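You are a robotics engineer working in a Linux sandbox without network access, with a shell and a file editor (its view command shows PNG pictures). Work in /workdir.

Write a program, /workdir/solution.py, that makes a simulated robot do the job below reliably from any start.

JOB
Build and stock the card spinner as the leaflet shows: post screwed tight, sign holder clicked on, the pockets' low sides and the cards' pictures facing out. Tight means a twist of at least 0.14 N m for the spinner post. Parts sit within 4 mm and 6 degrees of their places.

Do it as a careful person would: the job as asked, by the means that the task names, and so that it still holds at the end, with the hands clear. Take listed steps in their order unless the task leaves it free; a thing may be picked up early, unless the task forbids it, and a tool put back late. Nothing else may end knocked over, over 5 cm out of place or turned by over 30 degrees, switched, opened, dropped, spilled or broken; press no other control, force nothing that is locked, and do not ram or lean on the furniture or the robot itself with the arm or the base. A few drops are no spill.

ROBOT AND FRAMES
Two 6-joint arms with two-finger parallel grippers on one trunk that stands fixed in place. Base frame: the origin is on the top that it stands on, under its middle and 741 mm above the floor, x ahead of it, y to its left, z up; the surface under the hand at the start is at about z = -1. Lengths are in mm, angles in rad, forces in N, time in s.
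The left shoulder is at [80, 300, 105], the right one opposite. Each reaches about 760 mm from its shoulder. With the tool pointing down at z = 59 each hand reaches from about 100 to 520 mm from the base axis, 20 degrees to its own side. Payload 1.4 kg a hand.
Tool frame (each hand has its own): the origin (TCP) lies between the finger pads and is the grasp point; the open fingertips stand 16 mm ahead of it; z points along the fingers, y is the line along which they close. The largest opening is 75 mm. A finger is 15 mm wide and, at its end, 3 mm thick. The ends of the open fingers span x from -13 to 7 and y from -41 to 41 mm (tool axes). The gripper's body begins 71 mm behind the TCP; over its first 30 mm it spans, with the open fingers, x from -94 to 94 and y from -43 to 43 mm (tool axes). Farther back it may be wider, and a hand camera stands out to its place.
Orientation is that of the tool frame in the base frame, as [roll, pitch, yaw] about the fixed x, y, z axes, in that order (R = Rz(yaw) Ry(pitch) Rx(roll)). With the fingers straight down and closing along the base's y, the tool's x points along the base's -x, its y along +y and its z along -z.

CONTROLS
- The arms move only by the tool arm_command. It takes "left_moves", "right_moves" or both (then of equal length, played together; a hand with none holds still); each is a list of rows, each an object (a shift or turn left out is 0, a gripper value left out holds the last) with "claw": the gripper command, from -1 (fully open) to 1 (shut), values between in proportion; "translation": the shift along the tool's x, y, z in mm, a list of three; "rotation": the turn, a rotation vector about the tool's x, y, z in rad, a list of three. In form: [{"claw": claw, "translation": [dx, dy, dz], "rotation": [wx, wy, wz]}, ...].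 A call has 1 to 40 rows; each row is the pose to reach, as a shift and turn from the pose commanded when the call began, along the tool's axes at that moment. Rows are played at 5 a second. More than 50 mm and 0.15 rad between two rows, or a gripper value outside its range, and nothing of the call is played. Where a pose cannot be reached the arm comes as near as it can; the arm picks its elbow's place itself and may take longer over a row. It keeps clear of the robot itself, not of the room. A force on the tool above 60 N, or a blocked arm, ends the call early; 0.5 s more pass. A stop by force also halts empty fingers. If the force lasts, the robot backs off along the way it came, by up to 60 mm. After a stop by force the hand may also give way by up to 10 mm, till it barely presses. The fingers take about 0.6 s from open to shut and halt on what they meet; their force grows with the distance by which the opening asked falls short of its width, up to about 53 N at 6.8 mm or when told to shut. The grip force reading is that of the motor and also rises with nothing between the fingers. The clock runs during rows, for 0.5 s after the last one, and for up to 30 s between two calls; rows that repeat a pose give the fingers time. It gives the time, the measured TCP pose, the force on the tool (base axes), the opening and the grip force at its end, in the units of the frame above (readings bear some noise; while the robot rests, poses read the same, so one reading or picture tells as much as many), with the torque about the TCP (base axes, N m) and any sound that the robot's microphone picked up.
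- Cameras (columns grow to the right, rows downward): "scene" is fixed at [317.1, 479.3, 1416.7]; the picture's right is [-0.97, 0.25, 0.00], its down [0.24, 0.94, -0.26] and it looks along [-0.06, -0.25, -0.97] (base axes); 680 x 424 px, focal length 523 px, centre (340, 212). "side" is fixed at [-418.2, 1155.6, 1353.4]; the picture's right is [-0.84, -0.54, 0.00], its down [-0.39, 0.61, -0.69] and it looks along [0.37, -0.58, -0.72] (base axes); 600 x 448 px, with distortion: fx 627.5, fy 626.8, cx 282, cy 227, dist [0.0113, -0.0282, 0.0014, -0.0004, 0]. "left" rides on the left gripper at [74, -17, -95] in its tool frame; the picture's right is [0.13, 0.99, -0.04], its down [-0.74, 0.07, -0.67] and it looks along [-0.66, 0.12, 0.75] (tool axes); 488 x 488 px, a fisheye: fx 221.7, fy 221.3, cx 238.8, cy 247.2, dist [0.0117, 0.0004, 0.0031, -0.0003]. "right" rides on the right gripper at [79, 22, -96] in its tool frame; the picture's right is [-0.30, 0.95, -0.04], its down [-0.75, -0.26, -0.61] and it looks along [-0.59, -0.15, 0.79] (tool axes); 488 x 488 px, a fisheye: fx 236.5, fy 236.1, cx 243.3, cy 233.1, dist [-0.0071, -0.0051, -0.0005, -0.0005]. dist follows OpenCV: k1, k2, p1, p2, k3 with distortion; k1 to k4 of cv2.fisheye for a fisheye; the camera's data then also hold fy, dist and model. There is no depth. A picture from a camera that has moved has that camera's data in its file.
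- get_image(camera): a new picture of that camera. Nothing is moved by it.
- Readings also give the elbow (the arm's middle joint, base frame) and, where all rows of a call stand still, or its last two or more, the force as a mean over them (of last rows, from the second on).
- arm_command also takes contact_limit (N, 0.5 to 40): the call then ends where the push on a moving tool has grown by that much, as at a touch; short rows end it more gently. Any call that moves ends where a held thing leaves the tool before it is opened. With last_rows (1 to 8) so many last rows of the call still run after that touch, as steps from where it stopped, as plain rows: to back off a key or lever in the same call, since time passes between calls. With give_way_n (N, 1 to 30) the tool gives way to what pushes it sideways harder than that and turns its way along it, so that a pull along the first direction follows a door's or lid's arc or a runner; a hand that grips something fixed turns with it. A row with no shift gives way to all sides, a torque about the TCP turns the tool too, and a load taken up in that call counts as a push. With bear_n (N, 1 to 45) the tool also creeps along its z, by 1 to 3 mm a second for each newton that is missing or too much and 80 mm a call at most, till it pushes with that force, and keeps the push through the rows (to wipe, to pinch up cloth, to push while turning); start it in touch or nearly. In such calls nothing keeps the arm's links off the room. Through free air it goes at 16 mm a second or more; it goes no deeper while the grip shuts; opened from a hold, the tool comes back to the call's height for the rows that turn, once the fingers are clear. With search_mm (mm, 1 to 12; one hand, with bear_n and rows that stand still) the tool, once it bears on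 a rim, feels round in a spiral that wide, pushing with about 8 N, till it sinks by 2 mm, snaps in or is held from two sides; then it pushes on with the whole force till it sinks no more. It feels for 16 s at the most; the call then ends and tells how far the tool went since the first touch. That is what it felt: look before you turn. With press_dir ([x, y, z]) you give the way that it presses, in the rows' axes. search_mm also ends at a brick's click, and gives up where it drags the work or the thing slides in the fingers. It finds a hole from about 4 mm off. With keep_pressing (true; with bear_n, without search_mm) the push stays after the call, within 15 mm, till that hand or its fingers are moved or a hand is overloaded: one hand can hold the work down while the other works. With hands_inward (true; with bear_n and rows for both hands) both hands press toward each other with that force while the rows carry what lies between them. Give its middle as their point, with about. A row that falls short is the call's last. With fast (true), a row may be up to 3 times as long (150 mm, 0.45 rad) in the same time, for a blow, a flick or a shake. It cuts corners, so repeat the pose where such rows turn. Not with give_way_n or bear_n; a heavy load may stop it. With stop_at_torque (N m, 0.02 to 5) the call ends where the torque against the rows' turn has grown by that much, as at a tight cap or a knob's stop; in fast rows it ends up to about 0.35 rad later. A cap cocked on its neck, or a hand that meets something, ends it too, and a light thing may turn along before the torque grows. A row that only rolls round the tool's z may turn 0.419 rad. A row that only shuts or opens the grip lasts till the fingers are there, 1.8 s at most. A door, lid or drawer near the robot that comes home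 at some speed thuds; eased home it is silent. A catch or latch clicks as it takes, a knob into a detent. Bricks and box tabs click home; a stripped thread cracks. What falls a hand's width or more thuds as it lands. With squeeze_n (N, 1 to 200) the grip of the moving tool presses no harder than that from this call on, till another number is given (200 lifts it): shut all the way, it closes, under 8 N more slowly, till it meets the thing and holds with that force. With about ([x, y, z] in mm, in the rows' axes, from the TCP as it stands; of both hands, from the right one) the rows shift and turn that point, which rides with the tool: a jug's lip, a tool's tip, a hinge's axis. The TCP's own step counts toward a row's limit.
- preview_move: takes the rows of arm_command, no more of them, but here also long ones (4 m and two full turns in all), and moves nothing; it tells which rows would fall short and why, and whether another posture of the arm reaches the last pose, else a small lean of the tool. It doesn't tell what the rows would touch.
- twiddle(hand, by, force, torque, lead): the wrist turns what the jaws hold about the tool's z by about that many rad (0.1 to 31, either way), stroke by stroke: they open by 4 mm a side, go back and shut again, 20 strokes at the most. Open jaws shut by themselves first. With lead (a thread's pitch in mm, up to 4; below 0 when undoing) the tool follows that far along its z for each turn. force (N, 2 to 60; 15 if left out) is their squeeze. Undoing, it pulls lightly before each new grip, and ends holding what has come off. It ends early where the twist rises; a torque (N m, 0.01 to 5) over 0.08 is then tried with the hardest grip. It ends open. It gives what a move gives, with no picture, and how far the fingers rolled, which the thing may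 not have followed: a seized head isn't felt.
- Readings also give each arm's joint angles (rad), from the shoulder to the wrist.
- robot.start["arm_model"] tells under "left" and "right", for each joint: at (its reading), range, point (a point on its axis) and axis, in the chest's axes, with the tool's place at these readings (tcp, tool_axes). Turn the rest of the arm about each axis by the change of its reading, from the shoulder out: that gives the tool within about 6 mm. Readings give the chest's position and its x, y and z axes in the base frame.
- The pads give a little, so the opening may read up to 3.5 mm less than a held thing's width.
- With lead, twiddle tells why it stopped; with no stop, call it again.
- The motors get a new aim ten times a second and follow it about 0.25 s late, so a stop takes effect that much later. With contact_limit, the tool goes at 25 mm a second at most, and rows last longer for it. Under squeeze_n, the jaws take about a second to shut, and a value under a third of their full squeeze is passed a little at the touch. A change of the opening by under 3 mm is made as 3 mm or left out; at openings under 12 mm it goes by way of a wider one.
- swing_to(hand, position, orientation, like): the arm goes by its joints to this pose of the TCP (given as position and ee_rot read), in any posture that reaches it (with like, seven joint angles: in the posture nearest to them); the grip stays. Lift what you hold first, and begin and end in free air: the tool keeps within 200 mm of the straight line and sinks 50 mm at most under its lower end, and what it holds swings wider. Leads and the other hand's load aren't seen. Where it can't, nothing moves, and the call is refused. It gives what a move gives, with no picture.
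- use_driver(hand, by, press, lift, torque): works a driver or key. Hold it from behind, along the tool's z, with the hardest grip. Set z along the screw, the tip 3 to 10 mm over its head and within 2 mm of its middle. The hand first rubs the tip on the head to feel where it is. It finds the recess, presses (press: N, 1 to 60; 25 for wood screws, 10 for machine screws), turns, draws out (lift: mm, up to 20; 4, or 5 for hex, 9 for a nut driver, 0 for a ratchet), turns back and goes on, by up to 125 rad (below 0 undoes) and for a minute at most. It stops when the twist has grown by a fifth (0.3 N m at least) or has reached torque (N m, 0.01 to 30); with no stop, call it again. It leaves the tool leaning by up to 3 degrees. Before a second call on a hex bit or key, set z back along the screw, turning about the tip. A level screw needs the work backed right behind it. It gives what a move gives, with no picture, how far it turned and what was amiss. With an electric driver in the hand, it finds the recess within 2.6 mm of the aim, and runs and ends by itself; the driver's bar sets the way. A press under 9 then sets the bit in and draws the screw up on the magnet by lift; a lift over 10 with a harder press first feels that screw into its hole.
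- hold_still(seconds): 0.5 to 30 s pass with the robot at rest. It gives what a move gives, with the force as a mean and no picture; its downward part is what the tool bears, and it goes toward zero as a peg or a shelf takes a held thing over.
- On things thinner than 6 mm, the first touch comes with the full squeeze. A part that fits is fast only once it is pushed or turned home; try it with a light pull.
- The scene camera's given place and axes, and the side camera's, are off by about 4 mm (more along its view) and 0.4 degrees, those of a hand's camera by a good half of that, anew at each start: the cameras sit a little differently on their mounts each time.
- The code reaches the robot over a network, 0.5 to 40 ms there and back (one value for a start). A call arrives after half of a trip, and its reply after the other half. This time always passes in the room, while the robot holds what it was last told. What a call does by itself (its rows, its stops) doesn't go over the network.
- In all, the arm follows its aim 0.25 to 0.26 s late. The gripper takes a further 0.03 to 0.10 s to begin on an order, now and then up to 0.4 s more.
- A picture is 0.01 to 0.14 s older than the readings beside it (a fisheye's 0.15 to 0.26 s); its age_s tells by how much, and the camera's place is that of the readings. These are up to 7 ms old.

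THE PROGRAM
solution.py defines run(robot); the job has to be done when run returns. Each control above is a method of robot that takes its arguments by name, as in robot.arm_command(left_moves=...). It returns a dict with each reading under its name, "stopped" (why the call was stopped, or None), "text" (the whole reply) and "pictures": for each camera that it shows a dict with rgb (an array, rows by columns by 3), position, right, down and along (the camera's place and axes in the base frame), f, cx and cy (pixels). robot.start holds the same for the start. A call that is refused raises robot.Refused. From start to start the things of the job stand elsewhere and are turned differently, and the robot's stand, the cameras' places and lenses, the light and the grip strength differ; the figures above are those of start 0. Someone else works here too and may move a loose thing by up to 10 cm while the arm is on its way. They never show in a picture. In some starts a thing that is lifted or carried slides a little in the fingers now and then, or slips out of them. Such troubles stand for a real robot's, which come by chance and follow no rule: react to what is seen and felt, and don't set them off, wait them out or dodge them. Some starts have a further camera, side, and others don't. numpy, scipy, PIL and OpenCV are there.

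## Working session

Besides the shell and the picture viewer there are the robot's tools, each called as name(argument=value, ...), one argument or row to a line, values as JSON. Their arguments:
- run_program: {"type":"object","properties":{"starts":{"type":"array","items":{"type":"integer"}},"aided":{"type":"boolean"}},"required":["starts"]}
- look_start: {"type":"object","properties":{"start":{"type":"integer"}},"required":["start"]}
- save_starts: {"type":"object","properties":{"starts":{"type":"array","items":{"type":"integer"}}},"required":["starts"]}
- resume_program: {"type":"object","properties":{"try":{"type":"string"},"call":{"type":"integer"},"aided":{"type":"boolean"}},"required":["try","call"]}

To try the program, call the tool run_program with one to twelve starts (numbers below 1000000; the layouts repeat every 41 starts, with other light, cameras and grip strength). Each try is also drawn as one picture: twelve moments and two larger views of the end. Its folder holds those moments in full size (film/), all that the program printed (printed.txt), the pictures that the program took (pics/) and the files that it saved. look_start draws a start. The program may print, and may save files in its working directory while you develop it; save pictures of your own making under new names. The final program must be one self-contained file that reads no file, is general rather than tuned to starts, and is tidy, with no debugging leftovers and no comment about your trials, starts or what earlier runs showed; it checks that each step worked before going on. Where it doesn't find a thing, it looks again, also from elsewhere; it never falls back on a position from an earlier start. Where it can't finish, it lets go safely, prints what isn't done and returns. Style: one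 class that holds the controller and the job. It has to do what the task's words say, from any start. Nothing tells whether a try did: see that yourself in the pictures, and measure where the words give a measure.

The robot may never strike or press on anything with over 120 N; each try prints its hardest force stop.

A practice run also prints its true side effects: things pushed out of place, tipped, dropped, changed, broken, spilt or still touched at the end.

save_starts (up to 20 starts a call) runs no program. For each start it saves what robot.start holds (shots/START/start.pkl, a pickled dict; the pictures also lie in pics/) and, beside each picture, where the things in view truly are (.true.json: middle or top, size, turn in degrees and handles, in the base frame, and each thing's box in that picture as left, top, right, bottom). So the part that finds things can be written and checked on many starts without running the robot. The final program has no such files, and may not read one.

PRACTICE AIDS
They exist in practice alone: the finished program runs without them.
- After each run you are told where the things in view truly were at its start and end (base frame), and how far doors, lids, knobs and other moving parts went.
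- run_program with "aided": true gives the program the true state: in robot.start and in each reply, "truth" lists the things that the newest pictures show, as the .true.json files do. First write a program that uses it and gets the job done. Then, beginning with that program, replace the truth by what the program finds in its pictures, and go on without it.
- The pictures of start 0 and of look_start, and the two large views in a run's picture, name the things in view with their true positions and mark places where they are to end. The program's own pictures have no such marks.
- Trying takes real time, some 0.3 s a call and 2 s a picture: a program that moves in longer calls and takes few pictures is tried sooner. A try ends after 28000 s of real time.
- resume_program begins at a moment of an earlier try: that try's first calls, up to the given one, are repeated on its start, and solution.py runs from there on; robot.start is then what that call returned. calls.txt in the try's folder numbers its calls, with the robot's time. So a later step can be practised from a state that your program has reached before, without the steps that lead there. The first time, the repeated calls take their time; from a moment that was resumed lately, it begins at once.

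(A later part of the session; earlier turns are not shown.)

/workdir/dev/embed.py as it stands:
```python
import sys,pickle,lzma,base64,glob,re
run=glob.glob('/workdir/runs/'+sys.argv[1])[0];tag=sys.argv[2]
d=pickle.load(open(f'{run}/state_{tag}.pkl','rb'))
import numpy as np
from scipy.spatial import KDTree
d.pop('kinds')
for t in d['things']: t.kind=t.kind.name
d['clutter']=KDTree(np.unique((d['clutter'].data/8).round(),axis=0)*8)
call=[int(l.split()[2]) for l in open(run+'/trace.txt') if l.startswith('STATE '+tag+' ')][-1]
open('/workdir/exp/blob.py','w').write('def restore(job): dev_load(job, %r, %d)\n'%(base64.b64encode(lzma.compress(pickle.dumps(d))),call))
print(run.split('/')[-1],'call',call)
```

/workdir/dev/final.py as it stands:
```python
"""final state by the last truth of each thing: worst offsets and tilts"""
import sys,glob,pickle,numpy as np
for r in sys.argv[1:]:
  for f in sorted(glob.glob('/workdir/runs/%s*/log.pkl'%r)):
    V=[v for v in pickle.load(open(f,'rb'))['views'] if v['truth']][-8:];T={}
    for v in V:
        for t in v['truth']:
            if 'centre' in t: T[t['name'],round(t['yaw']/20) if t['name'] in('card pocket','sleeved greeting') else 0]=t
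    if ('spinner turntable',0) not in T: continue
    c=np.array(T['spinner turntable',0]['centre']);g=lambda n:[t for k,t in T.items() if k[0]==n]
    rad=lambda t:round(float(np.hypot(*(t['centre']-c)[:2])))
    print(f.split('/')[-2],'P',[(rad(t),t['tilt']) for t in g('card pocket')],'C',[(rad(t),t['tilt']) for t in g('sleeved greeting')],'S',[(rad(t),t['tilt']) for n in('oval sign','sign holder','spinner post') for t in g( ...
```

```bash
cd /workdir && ls runs | tail -12 && python3 dev/final.py 068 2>&1 | tail -80; grep -c RIGHT runs/068*/trace.txt; wc -l src/*.py
```

```text
067_start532
067_start536
068_start527
068_start532
068_start534
068_start539
068_start543
068_start548
068_start553
068_start557
068_start562
068_start573
068_start527 P [(217, 0)] C [(324, 4)] S [(159, 27), (182, 21), (181, 27)]
068_start532 P [(72, 0), (72, 0), (72, 0), (72, 0), (72, 0)] C [(72, 0), (74, 2), (73, 1), (74, 2), (74, 2)] S [(0, 0), (0, 0), (0, 0)]
068_start534 P [(77, 0), (77, 0), (78, 0), (77, 0), (77, 0)] C [(79, 3), (79, 2), (78, 0), (78, 0), (78, 1)] S [(1, 0), (1, 0), (1, 0)]
068_start539 P [(73, 0), (72, 0), (72, 0), (72, 0), (72, 0)] C [(75, 4), (74, 2), (74, 2), (72, 0), (71, 1)] S [(0, 0), (0, 0), (0, 0)]
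068_start543 P [(76, 0), (75, 0), (75, 0), (74, 0), (74, 0)] C [(78, 4), (77, 3), (76, 1), (78, 3), (76, 0)] S [(1, 0), (1, 0), (1, 0)]
068_start548 P [(70, 0), (71, 0), (70, 0), (71, 0), (70, 0)] C [(72, 3), (73, 3), (71, 1), (69, 0), (71, 0)] S [(0, 0), (0, 0), (0, 0)]
068_start553 P [(73, 0), (73, 0), (73, 0), (74, 0), (73, 0)] C [(76, 4), (74, 0), (75, 2), (75, 3), (74, 0)] S [(0, 0), (0, 0), (0, 0)]
068_start557 P [(70, 0), (70, 0), (71, 0), (70, 0), (70, 0)] C [(71, 0), (72, 1), (72, 2), (70, 0), (71, 0)] S [(0, 0), (0, 0), (0, 0)]
068_start562 P [(70, 0), (71, 0), (70, 0), (71, 0), (72, 0)] C [(71, 0), (73, 2), (72, 0), (73, 3), (70, 1)] S [(0, 0), (0, 0), (0, 0)]
068_start573 P [(73, 0), (73, 0), (72, 0), (72, 0), (72, 0)] C [(73, 1), (73, 0), (74, 2), (71, 1), (73, 2)] S [(1, 0), (1, 0), (1, 0)]
runs/068_start527/trace.txt:0
runs/068_start532/trace.txt:2
runs/068_start534/trace.txt:1
runs/068_start539/trace.txt:1
runs/068_start543/trace.txt:1
runs/068_start548/trace.txt:3
runs/068_start553/trace.txt:0
runs/068_start557/trace.txt:1
runs/068_start562/trace.txt:0
runs/068_start573/trace.txt:1
   288 src/a_geom.py
   194 src/b_shape.py
   209 src/c_fit.py
   116 src/d_parts.py
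   211 src/n_ctrl.py
   357 src/o_plan.py
   212 src/p_hand.py
   291 src/q_job.py
   231 src/r_steps.py
    10 src/x_run.py
    63 src/y_dev.py
  2182 total
```

```bash
cd /workdir && cat runs/068_start527/printed.txt | head -30; dev/tt 068_start527 "MOVE|LIFT|MISHAP|FOUND|STATE|SLID" 200 | head -50; ls runs/068_start527
```

```text
Looking again: the turntable has turned in the fingers.
Looking again: the turntable is not between the fingers.
Looking again: a pose is out of reach.
Looking again: the turntable is not between the fingers.
Stopping: the turntable cannot be made out in the fingers.
Not done: the turntable on the bearing, the post screwed tight, the pockets in their slots, the cards in the pockets, the holder clicked on, the sign in its holder.
STATE survey 118
MOVE bearing right 0.5 to foot pitch 32 0. 0. 11. swivel 0 call 118 t 230.2
LIFT bearing 0.3 2.1 6.3 1.6 -1. -1.2
LIFT bearing -0.4 0.3 -0.9 1.8 0.2 5. 
STATE bearing1 175
MOVE turntable left 1 to foot pitch 40 0. 0. 26. swivel 0 call 175 t 313.9
LIFT turntable 11.8 -4. 13.5 0. 0. 0.
LIFT turntable 12.1 -3.4 2.5 7.1 -2.4 13.5
SLID turntable 0.47 0.73 7. -3.8 -15. -10.7 -13.1 -2.3
SLID turntable 0.73 2 -3.3 0.4 12.3 -11.2 -10.6 -2.6
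MISHAP the turntable has turned in the fingers call 190
STATE mishap190 190
FOUND foot 0.53 778 0.2 0.7 -0.3 -0. 0. 0. err -3.9 0.4 -1.8 tilt 0.0/0
STATE turntable1 207
MOVE turntable left 0 to board pitch 7 7. 2. 24. swivel 0 call 207 t 404.1
MISHAP the turntable is not between the fingers call 208
STATE mishap208 208
FOUND foot 0.42 1665 -1. 0.3 -0.6 0. 0. 0. err -4.9 0.7 -2.4 tilt 0.0/0
FOUND turntable 0.07 1864 -2.9 -1.3 9.2 0.9 -0.4 -1. err -53.5 247.8 19.6 yaw -26 tilt 1.9/2
FOUND turntable 0.61 2285 46.6 -248.7 -15. -1.4 -1. 24.9 err -4.1 0.9 -4.6 yaw 0 tilt 1.7/2
STATE turntable1 271
MOVE turntable right 2.66 to foot pitch -40 0. 0. 26. swivel 0 call 271 t 528.0
LIFT turntable 8. 2.2 24.1 -1.8 -0.2 -4. 
LIFT turntable 8.1 1.8 8.5 2.9 1.2 20.1
MISHAP a pose is out of reach call 287
STATE mishap287 287
FOUND foot 0.53 1027 0.5 -2.9 -2.9 -0. 0. 0. 
STATE turntable1 298
MOVE turntable right 0.35 to foot pitch -41 1. -0. 26. swivel 0 call 298 t 579.4
MISHAP the turntable is not between the fingers call 300
STATE mishap300 300
FOUND foot 0.38 285 0.5 2.1 4.1 0. 0. -0. err -4.9 0.9 -1.1 tilt 0.0/0
FOUND turntable 0.71 820 -52.3 99.7 -96. 1.5 1.3 -106.7 err -4.1 -0.1 -4.5 yaw -0 tilt 2.2/2
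STATE turntable1 339
MOVE turntable left 3.95 to foot pitch -16 0. 0. 26. swivel 0 call 339 t 668.1
LIFT turntable 1.5 -1. 14.5 2. 1. -2.1
LIFT turntable -4. 3.9 1.2 2.9 0.4 12.4
SLID turntable 0.74 0.93 5.5 2. -18.2 5.2 -14.6 0.6
SLID turntable 0.93 1.08 -0.6 -2.9 7. -4.1 -4.4 0.5
MISHAP the turntable cannot be made out in the fingers call 356
STATE mishap356 356
STATE fail 356
calls.txt
film
film.png
log.pkl
pics
printed.txt
solution.py
state_bearing1.pkl
state_fail.pkl
state_mishap190.pkl
state_mishap208.pkl
state_mishap287.pkl
state_mishap300.pkl
state_mishap356.pkl
state_survey.pkl
state_turntable1.pkl
trace.txt
```

```bash
cd /workdir && cat src/q_job.py src/r_steps.py
```

```text
    # ------------------------------------------------------------------------ handling a part

    def root(self, thing):
        return self.root(thing.on) if thing.on else thing

    def as_one(self, thing):
        """The shape, in a thing's frame, of all that it is joined to, and the other bodies."""
        parts = self.stack(self.root(thing))
        return joined([(part.kind.shape, inverse(thing.pose) @ part.pose) for part in parts]), self.bodies(*parts)

    def refit_stack(self, root, views):
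        """Measures where the rack or the spinner stands, and how the turntable is turned, in the
        view that shows it best. Tells whether it is still about where it was."""
        turning = self.turntable.on is root
        base = self.turntable if turning else root
        (shape, bodies), spread = self.as_one(base), [2, 2, 0.3, 0, 0, 0.01 + 0.04 * turning, 0]
        turns = [turn(2, angle * DEG) for angle in (range(-32, 33, 8) if turning else [0])]
        shifts = [shift(x, y) for x, y in itertools.product(range(-16, 17, 8), repeat=2)]

        def likelihood(each):
            return 1 - norm(difference(each.pose, base.pose) * [0.01, 0.01, 0, 0, 0, 0.2])

        found = base
        for trials in (turns, shifts, turns):
            found = max([fit([view], shape, found.pose @ trial, spread, bodies) for view in views for trial in trials],
                        key=lambda each: each.share * max(each.count - 70, 0) ** 0.3 * likelihood(each))
            plog('stack', [v.call for v in views], [], found.share, found.count, 'moved', (difference(found.pose, base.pose) * [1, 1, 1, 57, 57, 57])[[0, 1, 2, 5]].round(1), dev_err(base.kind, found.pose))  #D
            if trials is turns and found.share * likelihood(found) > 0.44:
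                break
        if found.count > 80 and found.share * likelihood(found) > 0.29:
            self.relocate(root, shift(*difference(found.pose, base.pose)[:3]) @ root.pose)
            self.relocate(base, found.pose)
            return True
        return False

    def refit(self, thing, views):
        """Measures a resting thing afresh, unless it is hidden; tells whether it may still be there.
        The farther it seems to have shifted, the more clearly it has to show."""
        if self.root(thing) is self.foot:
            return self.refit_stack(self.foot, views)
        flat, leaning = len(thing.kind.yaws) > 1 or lean(thing.pose) > 1, thing.kind.name == "card"
        stand = upright(thing.pose[:3, 3], heading(thing.pose))
        poses = [thing.pose] + [stand @ turn(1, angle * DEG) for angle in range(-6, 7, 3) if leaning]
        poses = [shift(x, y) @ pose for pose in poses for x, y in itertools.product((0, -4, 4, -8, 8), repeat=2)]

        def shifted(each):
            return norm(difference(each.pose, thing.pose)[:2])

        spread = [1.2, 1.2, 0.5, 0, 0.03 * leaning, 0.015 * flat, 0]
        if self.measure(thing, views, spread, pivot=stand).count < 30:
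            return True
        found = self.measure(thing, views, spread, poses, stand,
                             lambda each: each.share * each.count ** 0.3 * (1 - 0.02 * shifted(each)))
        plog('REFIT', thing.kind.name, found.share, found.count, shifted(found))  #D
        there = found.share > 0.22 + 0.025 * shifted(found)
        self.relocate(thing, found.pose if there else thing.pose)
        return there

    def holds(self, hand, kind):
        """Whether the fingers are as far apart as a kind of part is thick."""
        return max(kind.thickness - 4, 1) < self.arms[hand].gap < kind.thickness + 2.5

    def check_hold(self, hand, kind):
        if not self.holds(hand, kind):
            raise RuntimeError(f"the {kind.name} is not between the fingers")

    def take_hold(self, hand, thing, grip):
        """Grips a thing, after a last look at it."""
        arm, kind = self.arms[hand], thing.kind
        clear = inverse(thing.pose) @ self.way_out(hand, kind, thing.pose, grip, [thing])[1]
        if not self.travel(hand, self.motors(hand, thing.pose @ clear), kind.opening):
            raise RuntimeError(f"there is no way to the {kind.name}")
        if not self.refit(thing, [self.look(hand)]):
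            raise RuntimeError(f"the {kind.name} is no longer where it was")
        self.settle(hand, thing.pose @ clear, PAD * UP, 1.5)
        self.glide(hand, [shift(z=4) @ thing.pose @ grip])
        self.settle(hand, thing.pose @ grip, PAD * UP, 0.8)
        self.move_fingers(hand, 0, kind.squeeze)
        self.check_hold(hand, kind)
        slip = to_vector(inverse(self.tool(hand)) @ thing.pose @ grip)
        arm.held, arm.in_hand = thing, to_pose(slip * [1, 0, 1, 0, 1, 0]) @ inverse(grip)

    def lift(self, hand):
        """Lifts a thing that has just been gripped out of its seat. Where it binds, the soft arm lags
        and is aimed farther; a thing that is stuck fast is put back."""
        arm, thing = self.arms[hand], self.arms[hand].held
        arm.load, free = thing.kind.weight, shift(z=thing.kind.rise) @ thing.pose
        while norm(arm.bias) < 25:
            self.glide(hand, [free @ inverse(arm.in_hand)], 30)
            miss = difference(free, self.tool(hand) @ arm.in_hand)[:3]
            plog('LIFT', thing.kind.name, miss.round(1), arm.bias.round(1))  #D
            if miss[2] < 6:
                thing.on = None
                return self.check_hold(hand, thing.kind)
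            arm.bias = arm.bias + miss * [0.6, 0.6, 1]
        self.slide_home(hand, thing.pose)
        self.let_go(hand)
        raise RuntimeError(f"the {thing.kind.name} does not come free")

    def carry(self, hand, tool):
        """Takes a held thing to where the tool has a pose."""
        arm = self.arms[hand]
        arrived = self.travel(hand, self.motors(hand, tool))
        arm.held.pose = self.tool(hand) @ arm.in_hand
        self.check_hold(hand, arm.held.kind)
        if not arrived:
            raise RuntimeError(f"there is no way for the {arm.held.kind.name}")

    def anchor(self, seat, views):
        """Makes views agree on where a seat is, and takes its place as the first of them shows it."""
        root, eye = self.root(seat.on), views[0].pose
        if not self.refit_stack(root, views):
            raise RuntimeError(f"the {root.kind.name} is no longer where it was")
        mouth, (shape, bodies) = seat.on.pose @ seat.pose @ shift(z=seat.depth), self.as_one(seat.on)
        sway = 0.6 + (mouth[2, 3] - root.pose[2, 3] > 150)
        for view, (spread, within) in itertools.product(views, ((2.0, np.inf), (sway, 65))):
            seen = fit([view], shape, seat.on.pose, [spread] * 3 + [0] * 4, bodies, mouth, within)
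            plog('  anchor', view.hand, seen.share, seen.count, difference(seat.on.pose, seen.pose)[:3].round(1))  #D
            view.pose = shift(*difference(seat.on.pose, seen.pose)[:3]) @ view.pose
        back = eye @ inverse(views[0].pose)
        self.relocate(root, back @ root.pose)
        for view in views:
            view.pose = back @ view.pose
        plog('stack own', dev_err(seat.on.kind, seat.on.pose), 'anchor')  #D

    def sight_in(self, hand, seat, hands):
        """Measures the pose of a held thing against its seat, by the cameras of some hands. It may
        have slid and turned in the fingers: the less clearly it shows, the farther it is sought."""
        arm = self.arms[hand]
        thing, views = arm.held, [self.look(each) for each in hands]
        self.check_hold(hand, thing.kind)
        thing.pose, pads = self.tool(hand) @ arm.in_hand, self.tool(hand) @ shift(z=PAD)
        self.anchor(seat, views)
        if seat.on.kind.name == "pocket":
            seat.on.pose = self.measure(seat.on, views, [0.5, 0.5, 0, 0, 0, 0.015, 0]).pose
        spread = np.array([1.5, 1.0, 1.5, 0.006, 0.025, 0.006 + 0.03 * (thing is self.turntable), 0])

        def off_pads(pose):
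            return distance_to(thing.kind.shape, apply(inverse(pose) @ pads, np.outer((-8, 0, 7), UP))).min()

        def merit(each):
            return each.share * each.count ** 0.2 * (off_pads(each.pose) < 3)

        found, side = self.measure(thing, views, spread, pivot=pads), np.cross(pads[:3, 1], UP)
        for slides in SLIDES:
            poses = [shift(*aside * side - drop * UP) @ pads @ turn(1, angle * DEG) @ inverse(pads) @ thing.pose
                     for drop, aside, angle in itertools.product(*slides)]
            slid = self.measure(thing, views, spread, [pose for pose in poses if off_pads(pose) < 5], pads, merit)
            plog('SLID', thing.kind.name, merit(found), merit(slid), (difference(slid.pose, found.pose) * [1, 1, 1, 57, 57, 57]).round(1)) if merit(slid) > merit(found) * (1 + 2 / np.sqrt(found.count + 1)) else 0  #D
            found = slid if merit(slid) > merit(found) * (1 + 2 / np.sqrt(found.count + 1)) else found
            if found.share > 0.44:
                break
            spread = np.maximum(spread, [2, 1, 2, 0.02, 0.04, 0.02, 0])
        if found.share < 0.3:
            raise RuntimeError(f"the {thing.kind.name} cannot be made out in the fingers")
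        thing.pose, arm.in_hand = found.pose, inverse(self.tool(hand)) @ found.pose

    def seen_from(self, goal, hand):
        """Where a held thing is, in the frame of its goal."""
        return (inverse(goal) @ self.tool(hand) @ self.arms[hand].in_hand)[:3, 3]

    def line_up(self, hand, seat, hands):
        """Brings a held thing just over the mouth of its seat."""
        arm = self.arms[hand]
        hover = seat.pose @ shift(arm.held.kind.stand_off, 0, seat.depth + HOVER)
        for _ in range(3):
            self.sight_in(hand, seat, hands)
            miss = difference(arm.held.pose, seat.on.pose @ hover)
            if norm(miss * [1, 1, 0.3, 30, 30, 30]) < 1.2:
                break
            if miss[2] < -HOVER:    # it hangs beside the seat
                self.glide(hand, [shift(z=HOVER - miss[2]) @ self.tool(hand)], 30)
            tool = seat.on.pose @ hover @ inverse(arm.in_hand)
            joints = self.motors(hand, tool)
            if joint_room(joints) < -0.04 or self.clearance(hand, joints, touching=[arm.held, seat.on]) < -7:
                raise RuntimeError(f"the {arm.held.kind.name} has turned in the fingers")
            self.settle(hand, tool, arm.in_hand[:3, 3], 0.6)

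    def enter(self, hand, goal, depth):
        """Lowers a held thing in short steps into the mouth of a seat, which begins a depth over
        the goal. Tells whether it got in, and did not come down on the rim."""
        arm, kind, aim = self.arms[hand], self.arms[hand].held.kind, depth + HOVER
        mouth = depth - self.size * (STUD - SPINDLE) * kind.on_spindle
        grip, inside = inverse(arm.in_hand), mouth - min(5, 0.45 * mouth, 0.35 * kind.shape.corners[:, 2].max())
        self.glide(hand, [goal @ shift(z=aim + 3) @ grip], 30, squeeze_n=kind.squeeze)
        for aim in np.arange(aim, inside - 7, -3):
            self.glide(hand, [goal @ shift(z=aim) @ grip], 20)
            x, y, height = self.seen_from(goal, hand)
            if height - aim > 4.5 or height < inside - 2:
                break
            if aim >= mouth:
                arm.bias = np.clip(arm.bias - 0.5 * goal[:3, :3] @ [x, y, 0], -8, 8)
                DEV.miss = [round(x, 1), round(y, 1)]  #D
        if height > inside:
            self.play(hand, [arm.aim], press=2 - arm.load)
        plog('PECK', arm.held.kind.name, DEV.miss, self.seen_from(goal, hand).round(1), 'aim', aim, 'mouth', mouth); DEV.miss = []  #D
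        return self.seen_from(goal, hand)[2] < inside

    def slide_home(self, hand, goal):
        """Pushes a thing that is in the mouth of its seat down to its goal; tells whether it is well in.
        On the spindle it is held lightly, swayed where it rides on the shoulder, and turned where it binds."""
        arm, kind, binds = self.arms[hand], self.arms[hand].held.kind, 0
        height, press, side = self.seen_from(goal, hand)[2], -arm.load, np.cross(self.tool(hand)[:3, 1], UP)
        well_in = kind.depth - 20 if kind.on_spindle else 5 if arm.held is self.holder else 3
        while press < 9:
            lower = (shift(*side * SWAYS[binds] * (height > well_in)) @ goal @ shift(z=max(height - 7, -2))
                     @ turn(2, 12 * DEG * np.sin(2 * binds)))
            self.glide(hand, [lower @ inverse(arm.in_hand)], 20, press=press,
                       squeeze_n=11 if kind.on_spindle else kind.squeeze)
            before, height = height, self.seen_from(goal, hand)[2]
            if height < 2.5 and press > 2:
                break
            if kind.on_spindle and before - height < 3.5 and height > 4 and binds < len(SWAYS) - 1:
                binds += 1
                plog('ROCK', height, self.seen_from(goal, hand))  #D
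            elif before - height < 2 or height < 2.5:
                press += 2.5
        plog('HOME', self.seen_from(goal, hand).round(1), press)  #D
        return height < well_in

    def insert(self, hand, seat):
        """Carries a held thing to its seat and puts it in, with the other hand watching: from another
        side in each round. If a flat thing meets the rim, it may just yield in the fingers; a look tells."""
        arm, thing = self.arms[hand], self.arms[hand].held
        above = seat.on.pose @ seat.pose @ shift(thing.kind.stand_off, 0, self.headroom(seat))
        self.carry(hand, above @ inverse(arm.in_hand))
        if not seat.depth:
            self.settle(hand, shift(z=-6) @ above @ inverse(arm.in_hand), arm.in_hand[:3, 3], 1.5)
            self.slide_home(hand, seat.on.pose @ seat.pose)
            return
        half = min(thing.kind.shape.corners[:, 1].max(), 44) * (thing.kind.name in ("pocket", "card"))
        mouth = apply(seat.on.pose @ seat.pose, [(8, y, seat.depth + 2) for y in (-half, 0, half)])
        avoid = [apply(above, (0, y, 80)) for y in (-250, 250) if thing.kind.loose]    # it shows little edge on
        hands, doubtful = [hand], False
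        for places in SEARCH - [thing.kind.stand_off / 5, 0]:
            avoid.append((self.tool(hands[-1]) @ self.arms[hands[-1]].mount)[:3, 3])
            if self.aim_camera(OTHER[hand], mouth, 180, self.bodies(), avoid, 0.4):
                hands = [hand, OTHER[hand]]
            self.line_up(hand, seat, hands)
            for x, y in places:
                goal = seat.on.pose @ seat.pose @ shift(x, y)
                if self.enter(hand, goal, seat.depth) and self.slide_home(hand, goal):
                    if doubtful := doubtful or self.seen_from(goal, hand)[2] < -6:
                        self.sight_in(hand, seat, hands)
                        plog('DOUBT', self.seen_from(goal, hand).round(1))  #D
                    if not doubtful or norm(self.seen_from(goal, hand)) < 7:
                        return
                    break
                self.check_hold(hand, thing.kind)
                doubtful = thing.kind.loose
            self.glide(hand, [shift(z=self.headroom(seat) - self.seen_from(goal, hand)[2]) @ self.tool(hand)])
< truncated lines 253-266 >
...      """Whether a thing that was let go is all the way down in its seat. If it stands higher or askew,
        or is a card that shows its lean, its pose is set right; if it is not there at all, that is an error."""
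        views, leaning = [self.look(each) for each in (hand, OTHER[hand])], thing.kind.name == "card"
        if seat.depth:
            self.anchor(seat, views)
        spread = [1.5, 1.5, 2, 0.02, 0.02, 0.02, 0]
        poses = [thing.pose @ turn(1, angle * DEG) for angle in (range(-3, 10, 3) if leaning else [0])]
        found = self.measure(thing, views, spread, poses, merit=lambda each: each.share * each.count ** 0.3)
        others = [self.measure(thing, views, spread, [shift(z=height) @ pose for pose in poses
                                                      for height in np.arange(5, seat.depth + 6, 5)])]
        if thing.kind.name in ("pocket", "card"):
            askew = [thing.pose @ shift(z=seat.depth / 2) @ turn(0, along * DEG) @ turn(1, across * DEG)
                     for along in (-17, -9, 0, 9, 17) for across in (-16, -8, 0, 8, 16)]
            others.append(self.measure(thing, views, [2, 2, 3, 0.05, 0.05, 0.02, 0], askew))
        for other in others:
            clearer = other.share > max(1.27, 1 + 3 / np.sqrt(found.count + 1)) * found.share
            found = other if clearer and other.count > 0.7 * found.count else found
        miss = to_vector(inverse(thing.pose) @ found.pose)
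        plog('DONE', thing.kind.name, found.share, found.count, others[-1].share, (to_vector(inverse(thing.pose) @ found.pose) * [1, 1, 1, 57, 57, 57]).round(1), dev_err(thing.kind, thing.pose), self.heard)  #D
        if found.share < 0.2:
            thing.on = None
            raise RuntimeError(f"the {thing.kind.name} is not in its seat")
        seated = miss[2] <= 4 and abs(miss[3]) < 5 * DEG and abs(miss[4]) < (5 + 6 * leaning) * DEG
        if not seated or leaning and found.share > 0.42:
            thing.pose = found.pose
        return seated

    # ------------------------------------------------------------------------ the job's steps

    def arc(self, hand, grip):
        """The longest clockwise run of grips, around the post's axis, that a hand can go through."""
        grips = [turn(2, angle * DEG) @ grip for angle in range(0, -360, -6)]
        axis = shift(*self.post.pose[:3, 3])
        free = [self.strain(hand, axis @ each, self.post.kind.opening, [self.post]) < 4 for each in grips]
        runs = itertools.groupby(zip(free * 2, grips * 2), key=lambda pair: pair[0])
        run = max(([each for _, each in pairs] for reached, pairs in runs if reached), key=len, default=[])
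        return run[max(0, len(run) // 2 - 15):][:31]

    def twist_exceeds(self, torque, sureness=4.0):
        """Whether the mean of some of the latest twists is over a torque, by a multiple of its noise.
        The first turns go freely, and show the joints' friction."""
        excess = np.array(self.twists[:-25:-1]) - np.median(self.twists[:50]) - torque
        return any((excess.cumsum() > sureness * TWIST_NOISE * np.sqrt(np.arange(len(excess)) + 1))[1:])

    def screw_on(self, hand):
        """Turns the held post on its stud, stroke by stroke, till it is tight; tells whether it is.
        Once it binds the strokes are short, for the foot may turn along; then it is pressed down harder."""
        arm, post, press = self.arms[hand], self.post, 4.0
        arc = self.arc(hand, shift(z=THREAD / 2) @ inverse(arm.in_hand))
        *off_axis, height = apply(inverse(arm.in_hand), PAD * UP)
        if len(arc) < 7 or norm(off_axis) > 6 or height > self.size * POST_SHOULDER - 9:
            raise RuntimeError("the post cannot be turned in this grip")
        first = min(np.argmin([norm(difference(grip, self.tool(hand))[3:]) for grip in arc]), len(arc) - 4)
        for left in range(480 // len(arc), -1, -1):
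            aims, binding = [self.motors(hand, shift(*post.pose[:3, 3] + arm.bias) @ grip) for grip in arc], 0
            for end in range(first + 3, len(arc), 3):
                self.play(hand, aims[end - 2:end + 1], press=press)
                self.twists.append(self.reply[hand + "_torque"][2])
                tight, binding = self.twist_exceeds(TIGHT, min(left, 4)), binding + self.twist_exceeds(TIGHT / 2)
                if tight or binding > 3:
                    break
            plog('TWIST', press, np.array(self.twists[-((end - first) // 3):]) - np.median(self.twists[:50]))  #D
            self.play(hand, [arm.aim], press=0)
            self.move_fingers(hand, post.kind.opening)
            before = self.turntable.pose
            if not self.refit_stack(self.foot, [self.look(each) for each in HANDS]):
                raise RuntimeError("the foot has slid away")
            plog('STANDING', tr('post'), tr('foot'))  #D
            if tight:
                return True
            if norm(difference(self.turntable.pose, before)[3:]) > 0.15:
                press = min(press + 6, 16)
            self.play(hand, aims[end::-1], press=0)
            self.settle(hand, shift(*post.pose[:3, 3]) @ arc[0], PAD * UP, 1.6)
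            self.move_fingers(hand, 0)
            if not self.holds(hand, post.kind):
                break
            first = 0
        return False

    def click_on(self, hand):
        """Presses the held holder down, harder and harder, as far as the wrist can in this posture.
        Tells whether it was heard to snap on."""
        arm = self.arms[hand]
        for press in np.arange(6, min(52, MOST_GIVE / abs(give(hand, arm.aim)).max()), 3):
            if self.heard & CLICKS or not self.play(hand, [arm.aim], press=press):
                break
        plog('PRESS', press, self.seen_from(self.holder.pose, hand), self.heard)  #D
        self.play(hand, [arm.aim], press=0)
        return bool(self.heard & CLICKS)

    def spin(self, spun, angle):
        """Turns the turntable, by a pocket or a card on it, or the sign in its cup toward an angle."""
        hand, part, grip, steps = self.plan_spin(spun, angle)
        if len(steps) < 2:
            raise RuntimeError(f"no hand can turn the {spun.kind.name}")
        plog('SPIN', hand, part.kind.name, angle / DEG, steps[-1] / DEG)  #D
        self.take_hold(hand, part, grip)
        grip = inverse(spun.pose) @ self.tool(hand)
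        tools = [spun.pose @ turn(2, step) @ grip for step in steps[-1] * eased(1.5 * len(steps))]
        self.play(hand, [self.motors(hand, shift(*self.arms[hand].bias) @ tool) for tool in tools], press=1.5)
        self.relocate(spun, spun.pose @ turn(2, steps[-1]))
        self.let_go(hand)
        self.refit(spun, [self.look(hand)])

    def swivel(self, hand, seat):
        """Turns the lightly held sign upright in the fingers: its stem's end rests against the side
        of the holder, and the hand pushes on round that point as hard as it takes."""
        arm, goal = self.arms[hand], seat.on.pose @ seat.pose
        grip = swivelled(inverse(arm.in_hand), seat.swivel)
        ahead = unit((goal @ grip @ arm.in_hand - goal)[:3, 3] * [1, 1, 0])
        tool = shift(*(seat.depth - 13) * UP - 16 * self.size * ahead) @ goal @ grip
        length, slant, force = apply(grip, PAD * UP)[2], abs(seat.swivel), 0.5

        def leaning(angle, back=0.0):
            return shift(*length * (np.cos(angle) - 1) * UP - (length * np.sin(angle) + back) * ahead) @ tool

        self.carry(hand, leaning(slant, 14))
        self.settle(hand, leaning(slant, 8), PAD * UP, 1.0)
        while slant > -force * DEG and force < 5:
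            joints = self.motors(hand, shift(*arm.bias) @ leaning(slant - 3 * DEG))
            way = np.cos(slant / 2) * ahead + np.sin(slant / 2) * UP
            self.play(hand, [joints + force * give(hand, joints, way)] * 2, squeeze_n=2)
            behind = (apply(tool, PAD * UP) - apply(self.tool(hand), PAD * UP)) @ ahead
            before, slant = slant, min(slant, np.arcsin(np.clip(behind / length, -1, 1)))
            force += 0.4 * (before - slant < 2 * DEG)
            plog('SWIVEL', slant / DEG, force)  #D
        arm.in_hand = inverse(swivelled(grip, -np.sign(seat.swivel) * (slant + force * DEG)))
        self.glide(hand, [leaning(slant, 6), shift(z=28) @ leaning(slant, 8)], 30, squeeze_n=self.sign.kind.squeeze)

    def true_up(self, hand, card, seat):
        """Sways a card back that has fallen forward in its pocket, and draws a pocket upright that has
        tipped back on its loose tab. Tells whether the card is still seated."""
        for more in range(3):
            slant = to_vector(inverse(seat.on.pose) @ card.pose)[4]
            if -3.3 * DEG < slant < 1.2 * DEG:
                break
            plog('RIGHT', slant / DEG)  #D
            self.take_hold(hand, card, card.move.grip)
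            card.pose, grip = seat.on.pose @ seat.pose, inverse(self.arms[hand].in_hand)
            sways = [5.5 + more, 0.7 + more] if slant < 0 else [-0.7 * more]
            self.glide(hand, [card.pose @ turn(1, angle * DEG) @ grip for angle in sways], 20)
            self.let_go(hand)
            if not self.is_seated(hand, card, seat):
                return False
        card.kind, card.pose = self.kinds["stocked card"], seat.on.pose @ shift(z=self.size * POCKET_FLOOR)
        return True

    def carry_out(self, move):
        """Takes a part to a seat, or farther into the one that it is in, makes it fast, and checks that
        it sits there. What is cocked on the spindle's shoulder is taken off first."""
        hand, thing, seat = move.hand, move.thing, move.seat
        cocked = thing.kind.on_spindle and (thing.pose - seat.on.pose @ seat.pose)[2, 3] > seat.depth - 25
        plog('MOVE', thing.kind.name, hand, move.cost, 'to', seat.on.kind.name, 'pitch', round(np.arctan2(-move.grip[2, 0], -move.grip[2, 2]) / DEG), apply(move.grip, PAD * UP).round(), 'swivel', round(seat.swivel / DEG), 'call', DEV.calls, 't', self.reply['time_s'])  #D
        if self.root(thing) is self.foot and not cocked:
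            self.take_hold(hand, thing, move.grip)
            self.slide_home(hand, seat.on.pose @ seat.pose)
        else:
            if not self.arms[hand].held:
                self.take_hold(hand, thing, move.grip)
                self.lift(hand)
            if seat.swivel:
                self.swivel(hand, seat)
            self.heard.clear()
            self.insert(hand, seat)
        thing.pose, thing.on, thing.move = seat.on.pose @ seat.pose, seat.on if seat.depth else None, move
        if thing is self.post and seat.on is self.foot:
            thing.pose = thing.pose @ shift(z=-self.size * THREAD)
            fast = self.screw_on(hand)
        else:
            fast = seat.on is not self.post or self.click_on(hand)
        self.let_go(hand)
        done = self.is_seated(hand, thing, seat) and fast
        if done and seat.on.kind.name == "pocket":
            done = self.true_up(hand, thing, seat)
        if not done:
            thing.on = None if thing.kind.loose else thing.on
            raise RuntimeError(f"the {thing.kind.name} is not home yet")
        thing.home = self.root(thing) is self.foot

    def recover(self, thing):
        """After a mishap, takes the arms clear and finds the spinner and a part afresh."""
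        for hand, arm in self.arms.items():
            if arm.held and arm.held.on:
                self.let_go(hand)
            elif not (arm.held and self.holds(hand, arm.held.kind)):
                arm.held, arm.load = None, 0.0
                self.move_fingers(hand, min(arm.gap + 14, OPEN))
        self.park_both()
        self.find_again(self.foot)
        if thing.kind.loose and self.root(thing) is self.foot:    # a loose fit is not forced, but put in anew
            thing.on = None
        if self.root(thing) is not self.foot and not any(arm.held for arm in self.arms.values()):
            self.find_again(self.root(thing))

    def mount(self, parts):
        """Puts all the parts of one kind on the spinner."""
        mishaps = 0
        while waiting := [part for part in parts if not part.home]:
            move = self.next_move(waiting)
            if move.cost == np.inf:
                raise RuntimeError(f"no hand can take the {waiting[0].kind.name} to its place")
            try:
                if move.spin:
                    self.spin(self.spun_for(move.thing), move.spin)
                else:
                    self.carry_out(move)
            except RuntimeError as mishap:
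                plog('MISHAP', mishap, 'call', DEV.calls); dev_state(self, 'mishap%d' % DEV.calls)  #D
                mishaps += 1
                if mishaps > MISHAPS:
                    raise
                print(f"Looking again: {mishap}.")
                self.recover(move.thing)
            self.park_both()
            DEV.n += 1; dev_state(self, '%s%d' % (parts[0].kind.name.split()[-1], len(waiting)) + 's' * bool(move.spin))  #D

    def park_both(self):
        for hand in HANDS * 2:
            if not self.arms[hand].held:
                self.park(hand)

    def steps(self):
        """The leaflet's steps, each with its parts."""
        return {"the bearing on the foot": [self.bearing], "the turntable on the bearing": [self.turntable],
                "the post screwed tight": [self.post], "the pockets in their slots": self.pockets,
                "the cards in the pockets": self.cards, "the holder clicked on": [self.holder],
                "the sign in its holder": [self.sign]}

    def give_up(self):
        """Sets down what a hand still holds, and takes the arms clear."""
        for hand, arm in self.arms.items():
            if arm.held and not arm.held.on and self.holds(hand, arm.held.kind):
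                move = self.plan_held(hand, [])
                with contextlib.suppress(RuntimeError):
                    if move.cost < np.inf:
                        self.insert(hand, move.seat)
                pose = self.tool(hand) @ arm.in_hand
                with contextlib.suppress(RuntimeError):
                    self.slide_home(hand, shift(z=self.floor - pose[2, 3]) @ pose)    # till it rests on something
            if arm.held:
                self.let_go(hand)
        self.park_both()

    def build(self):
        """Goes through the steps, and tells what is not done at the end."""
        try:
            self.park_both()
            for parts in self.steps().values():
                self.mount(parts)
        except Exception as trouble:    # whatever it is, the hands let go safely
            plog(traceback.format_exc()); dev_state(self, 'fail')  #D
            print(f"Stopping: {trouble}.")
            with contextlib.suppress(RuntimeError, self.robot.Refused):
                self.give_up()
        undone = [step for step, parts in self.steps().items() if not all(part.home for part in parts)]
        print(f"Not done: {', '.join(undone)}." if undone else "The spinner is built and stocked.")
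```

```bash
cd /workdir && cat build.sh && ./build.sh && wc solution.py && awk 'length>120' solution.py | wc -l && grep -n -i -E "plog|DEV|truth|dev_|open\(|pickle|#D" solution.py | head; python3 -m pyflakes solution.py 2>&1 | head; head -30 solution.py
```

```text
#!/bin/bash
# build.sh experiment.py [run state] -> dev build ; build.sh -> final build
cd /workdir
if [ -n "$2" ]; then python3 dev/embed.py $2 $3; else echo > exp/blob.py; fi
if [ -n "$1" ]; then cat src/[a-w]_*.py src/y_dev.py exp/blob.py "$1" > solution.py; else cat src/[a-x]_*.py | grep -v '#D$' > solution.py; fi
python3 -m py_compile solution.py
  2078  13787 113602 solution.py
0
python3.13: No module named pyflakes
"""Builds and stocks a card spinner with two soft arms and their hand cameras.

Lengths are in mm and angles in rad; a pose is a 4 x 4 matrix in the base frame.
"""
import contextlib
import itertools
import operator
from types import SimpleNamespace

import cv2
import numpy as np
from numpy.linalg import inv as inverse
from scipy.sparse import csr_matrix
from scipy.spatial import ConvexHull, KDTree
from scipy.spatial.distance import cdist
from scipy.spatial.transform import Rotation

DEG = np.pi / 180
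HANDS = ("left", "right")
UP = np.array([0.0, 0.0, 1.0])


# ---------------------------------------------------------------------------- poses

def shift(x=0.0, y=0.0, z=0.0):
    pose = np.eye(4)
    pose[:3, 3] = x, y, z
    return pose
```

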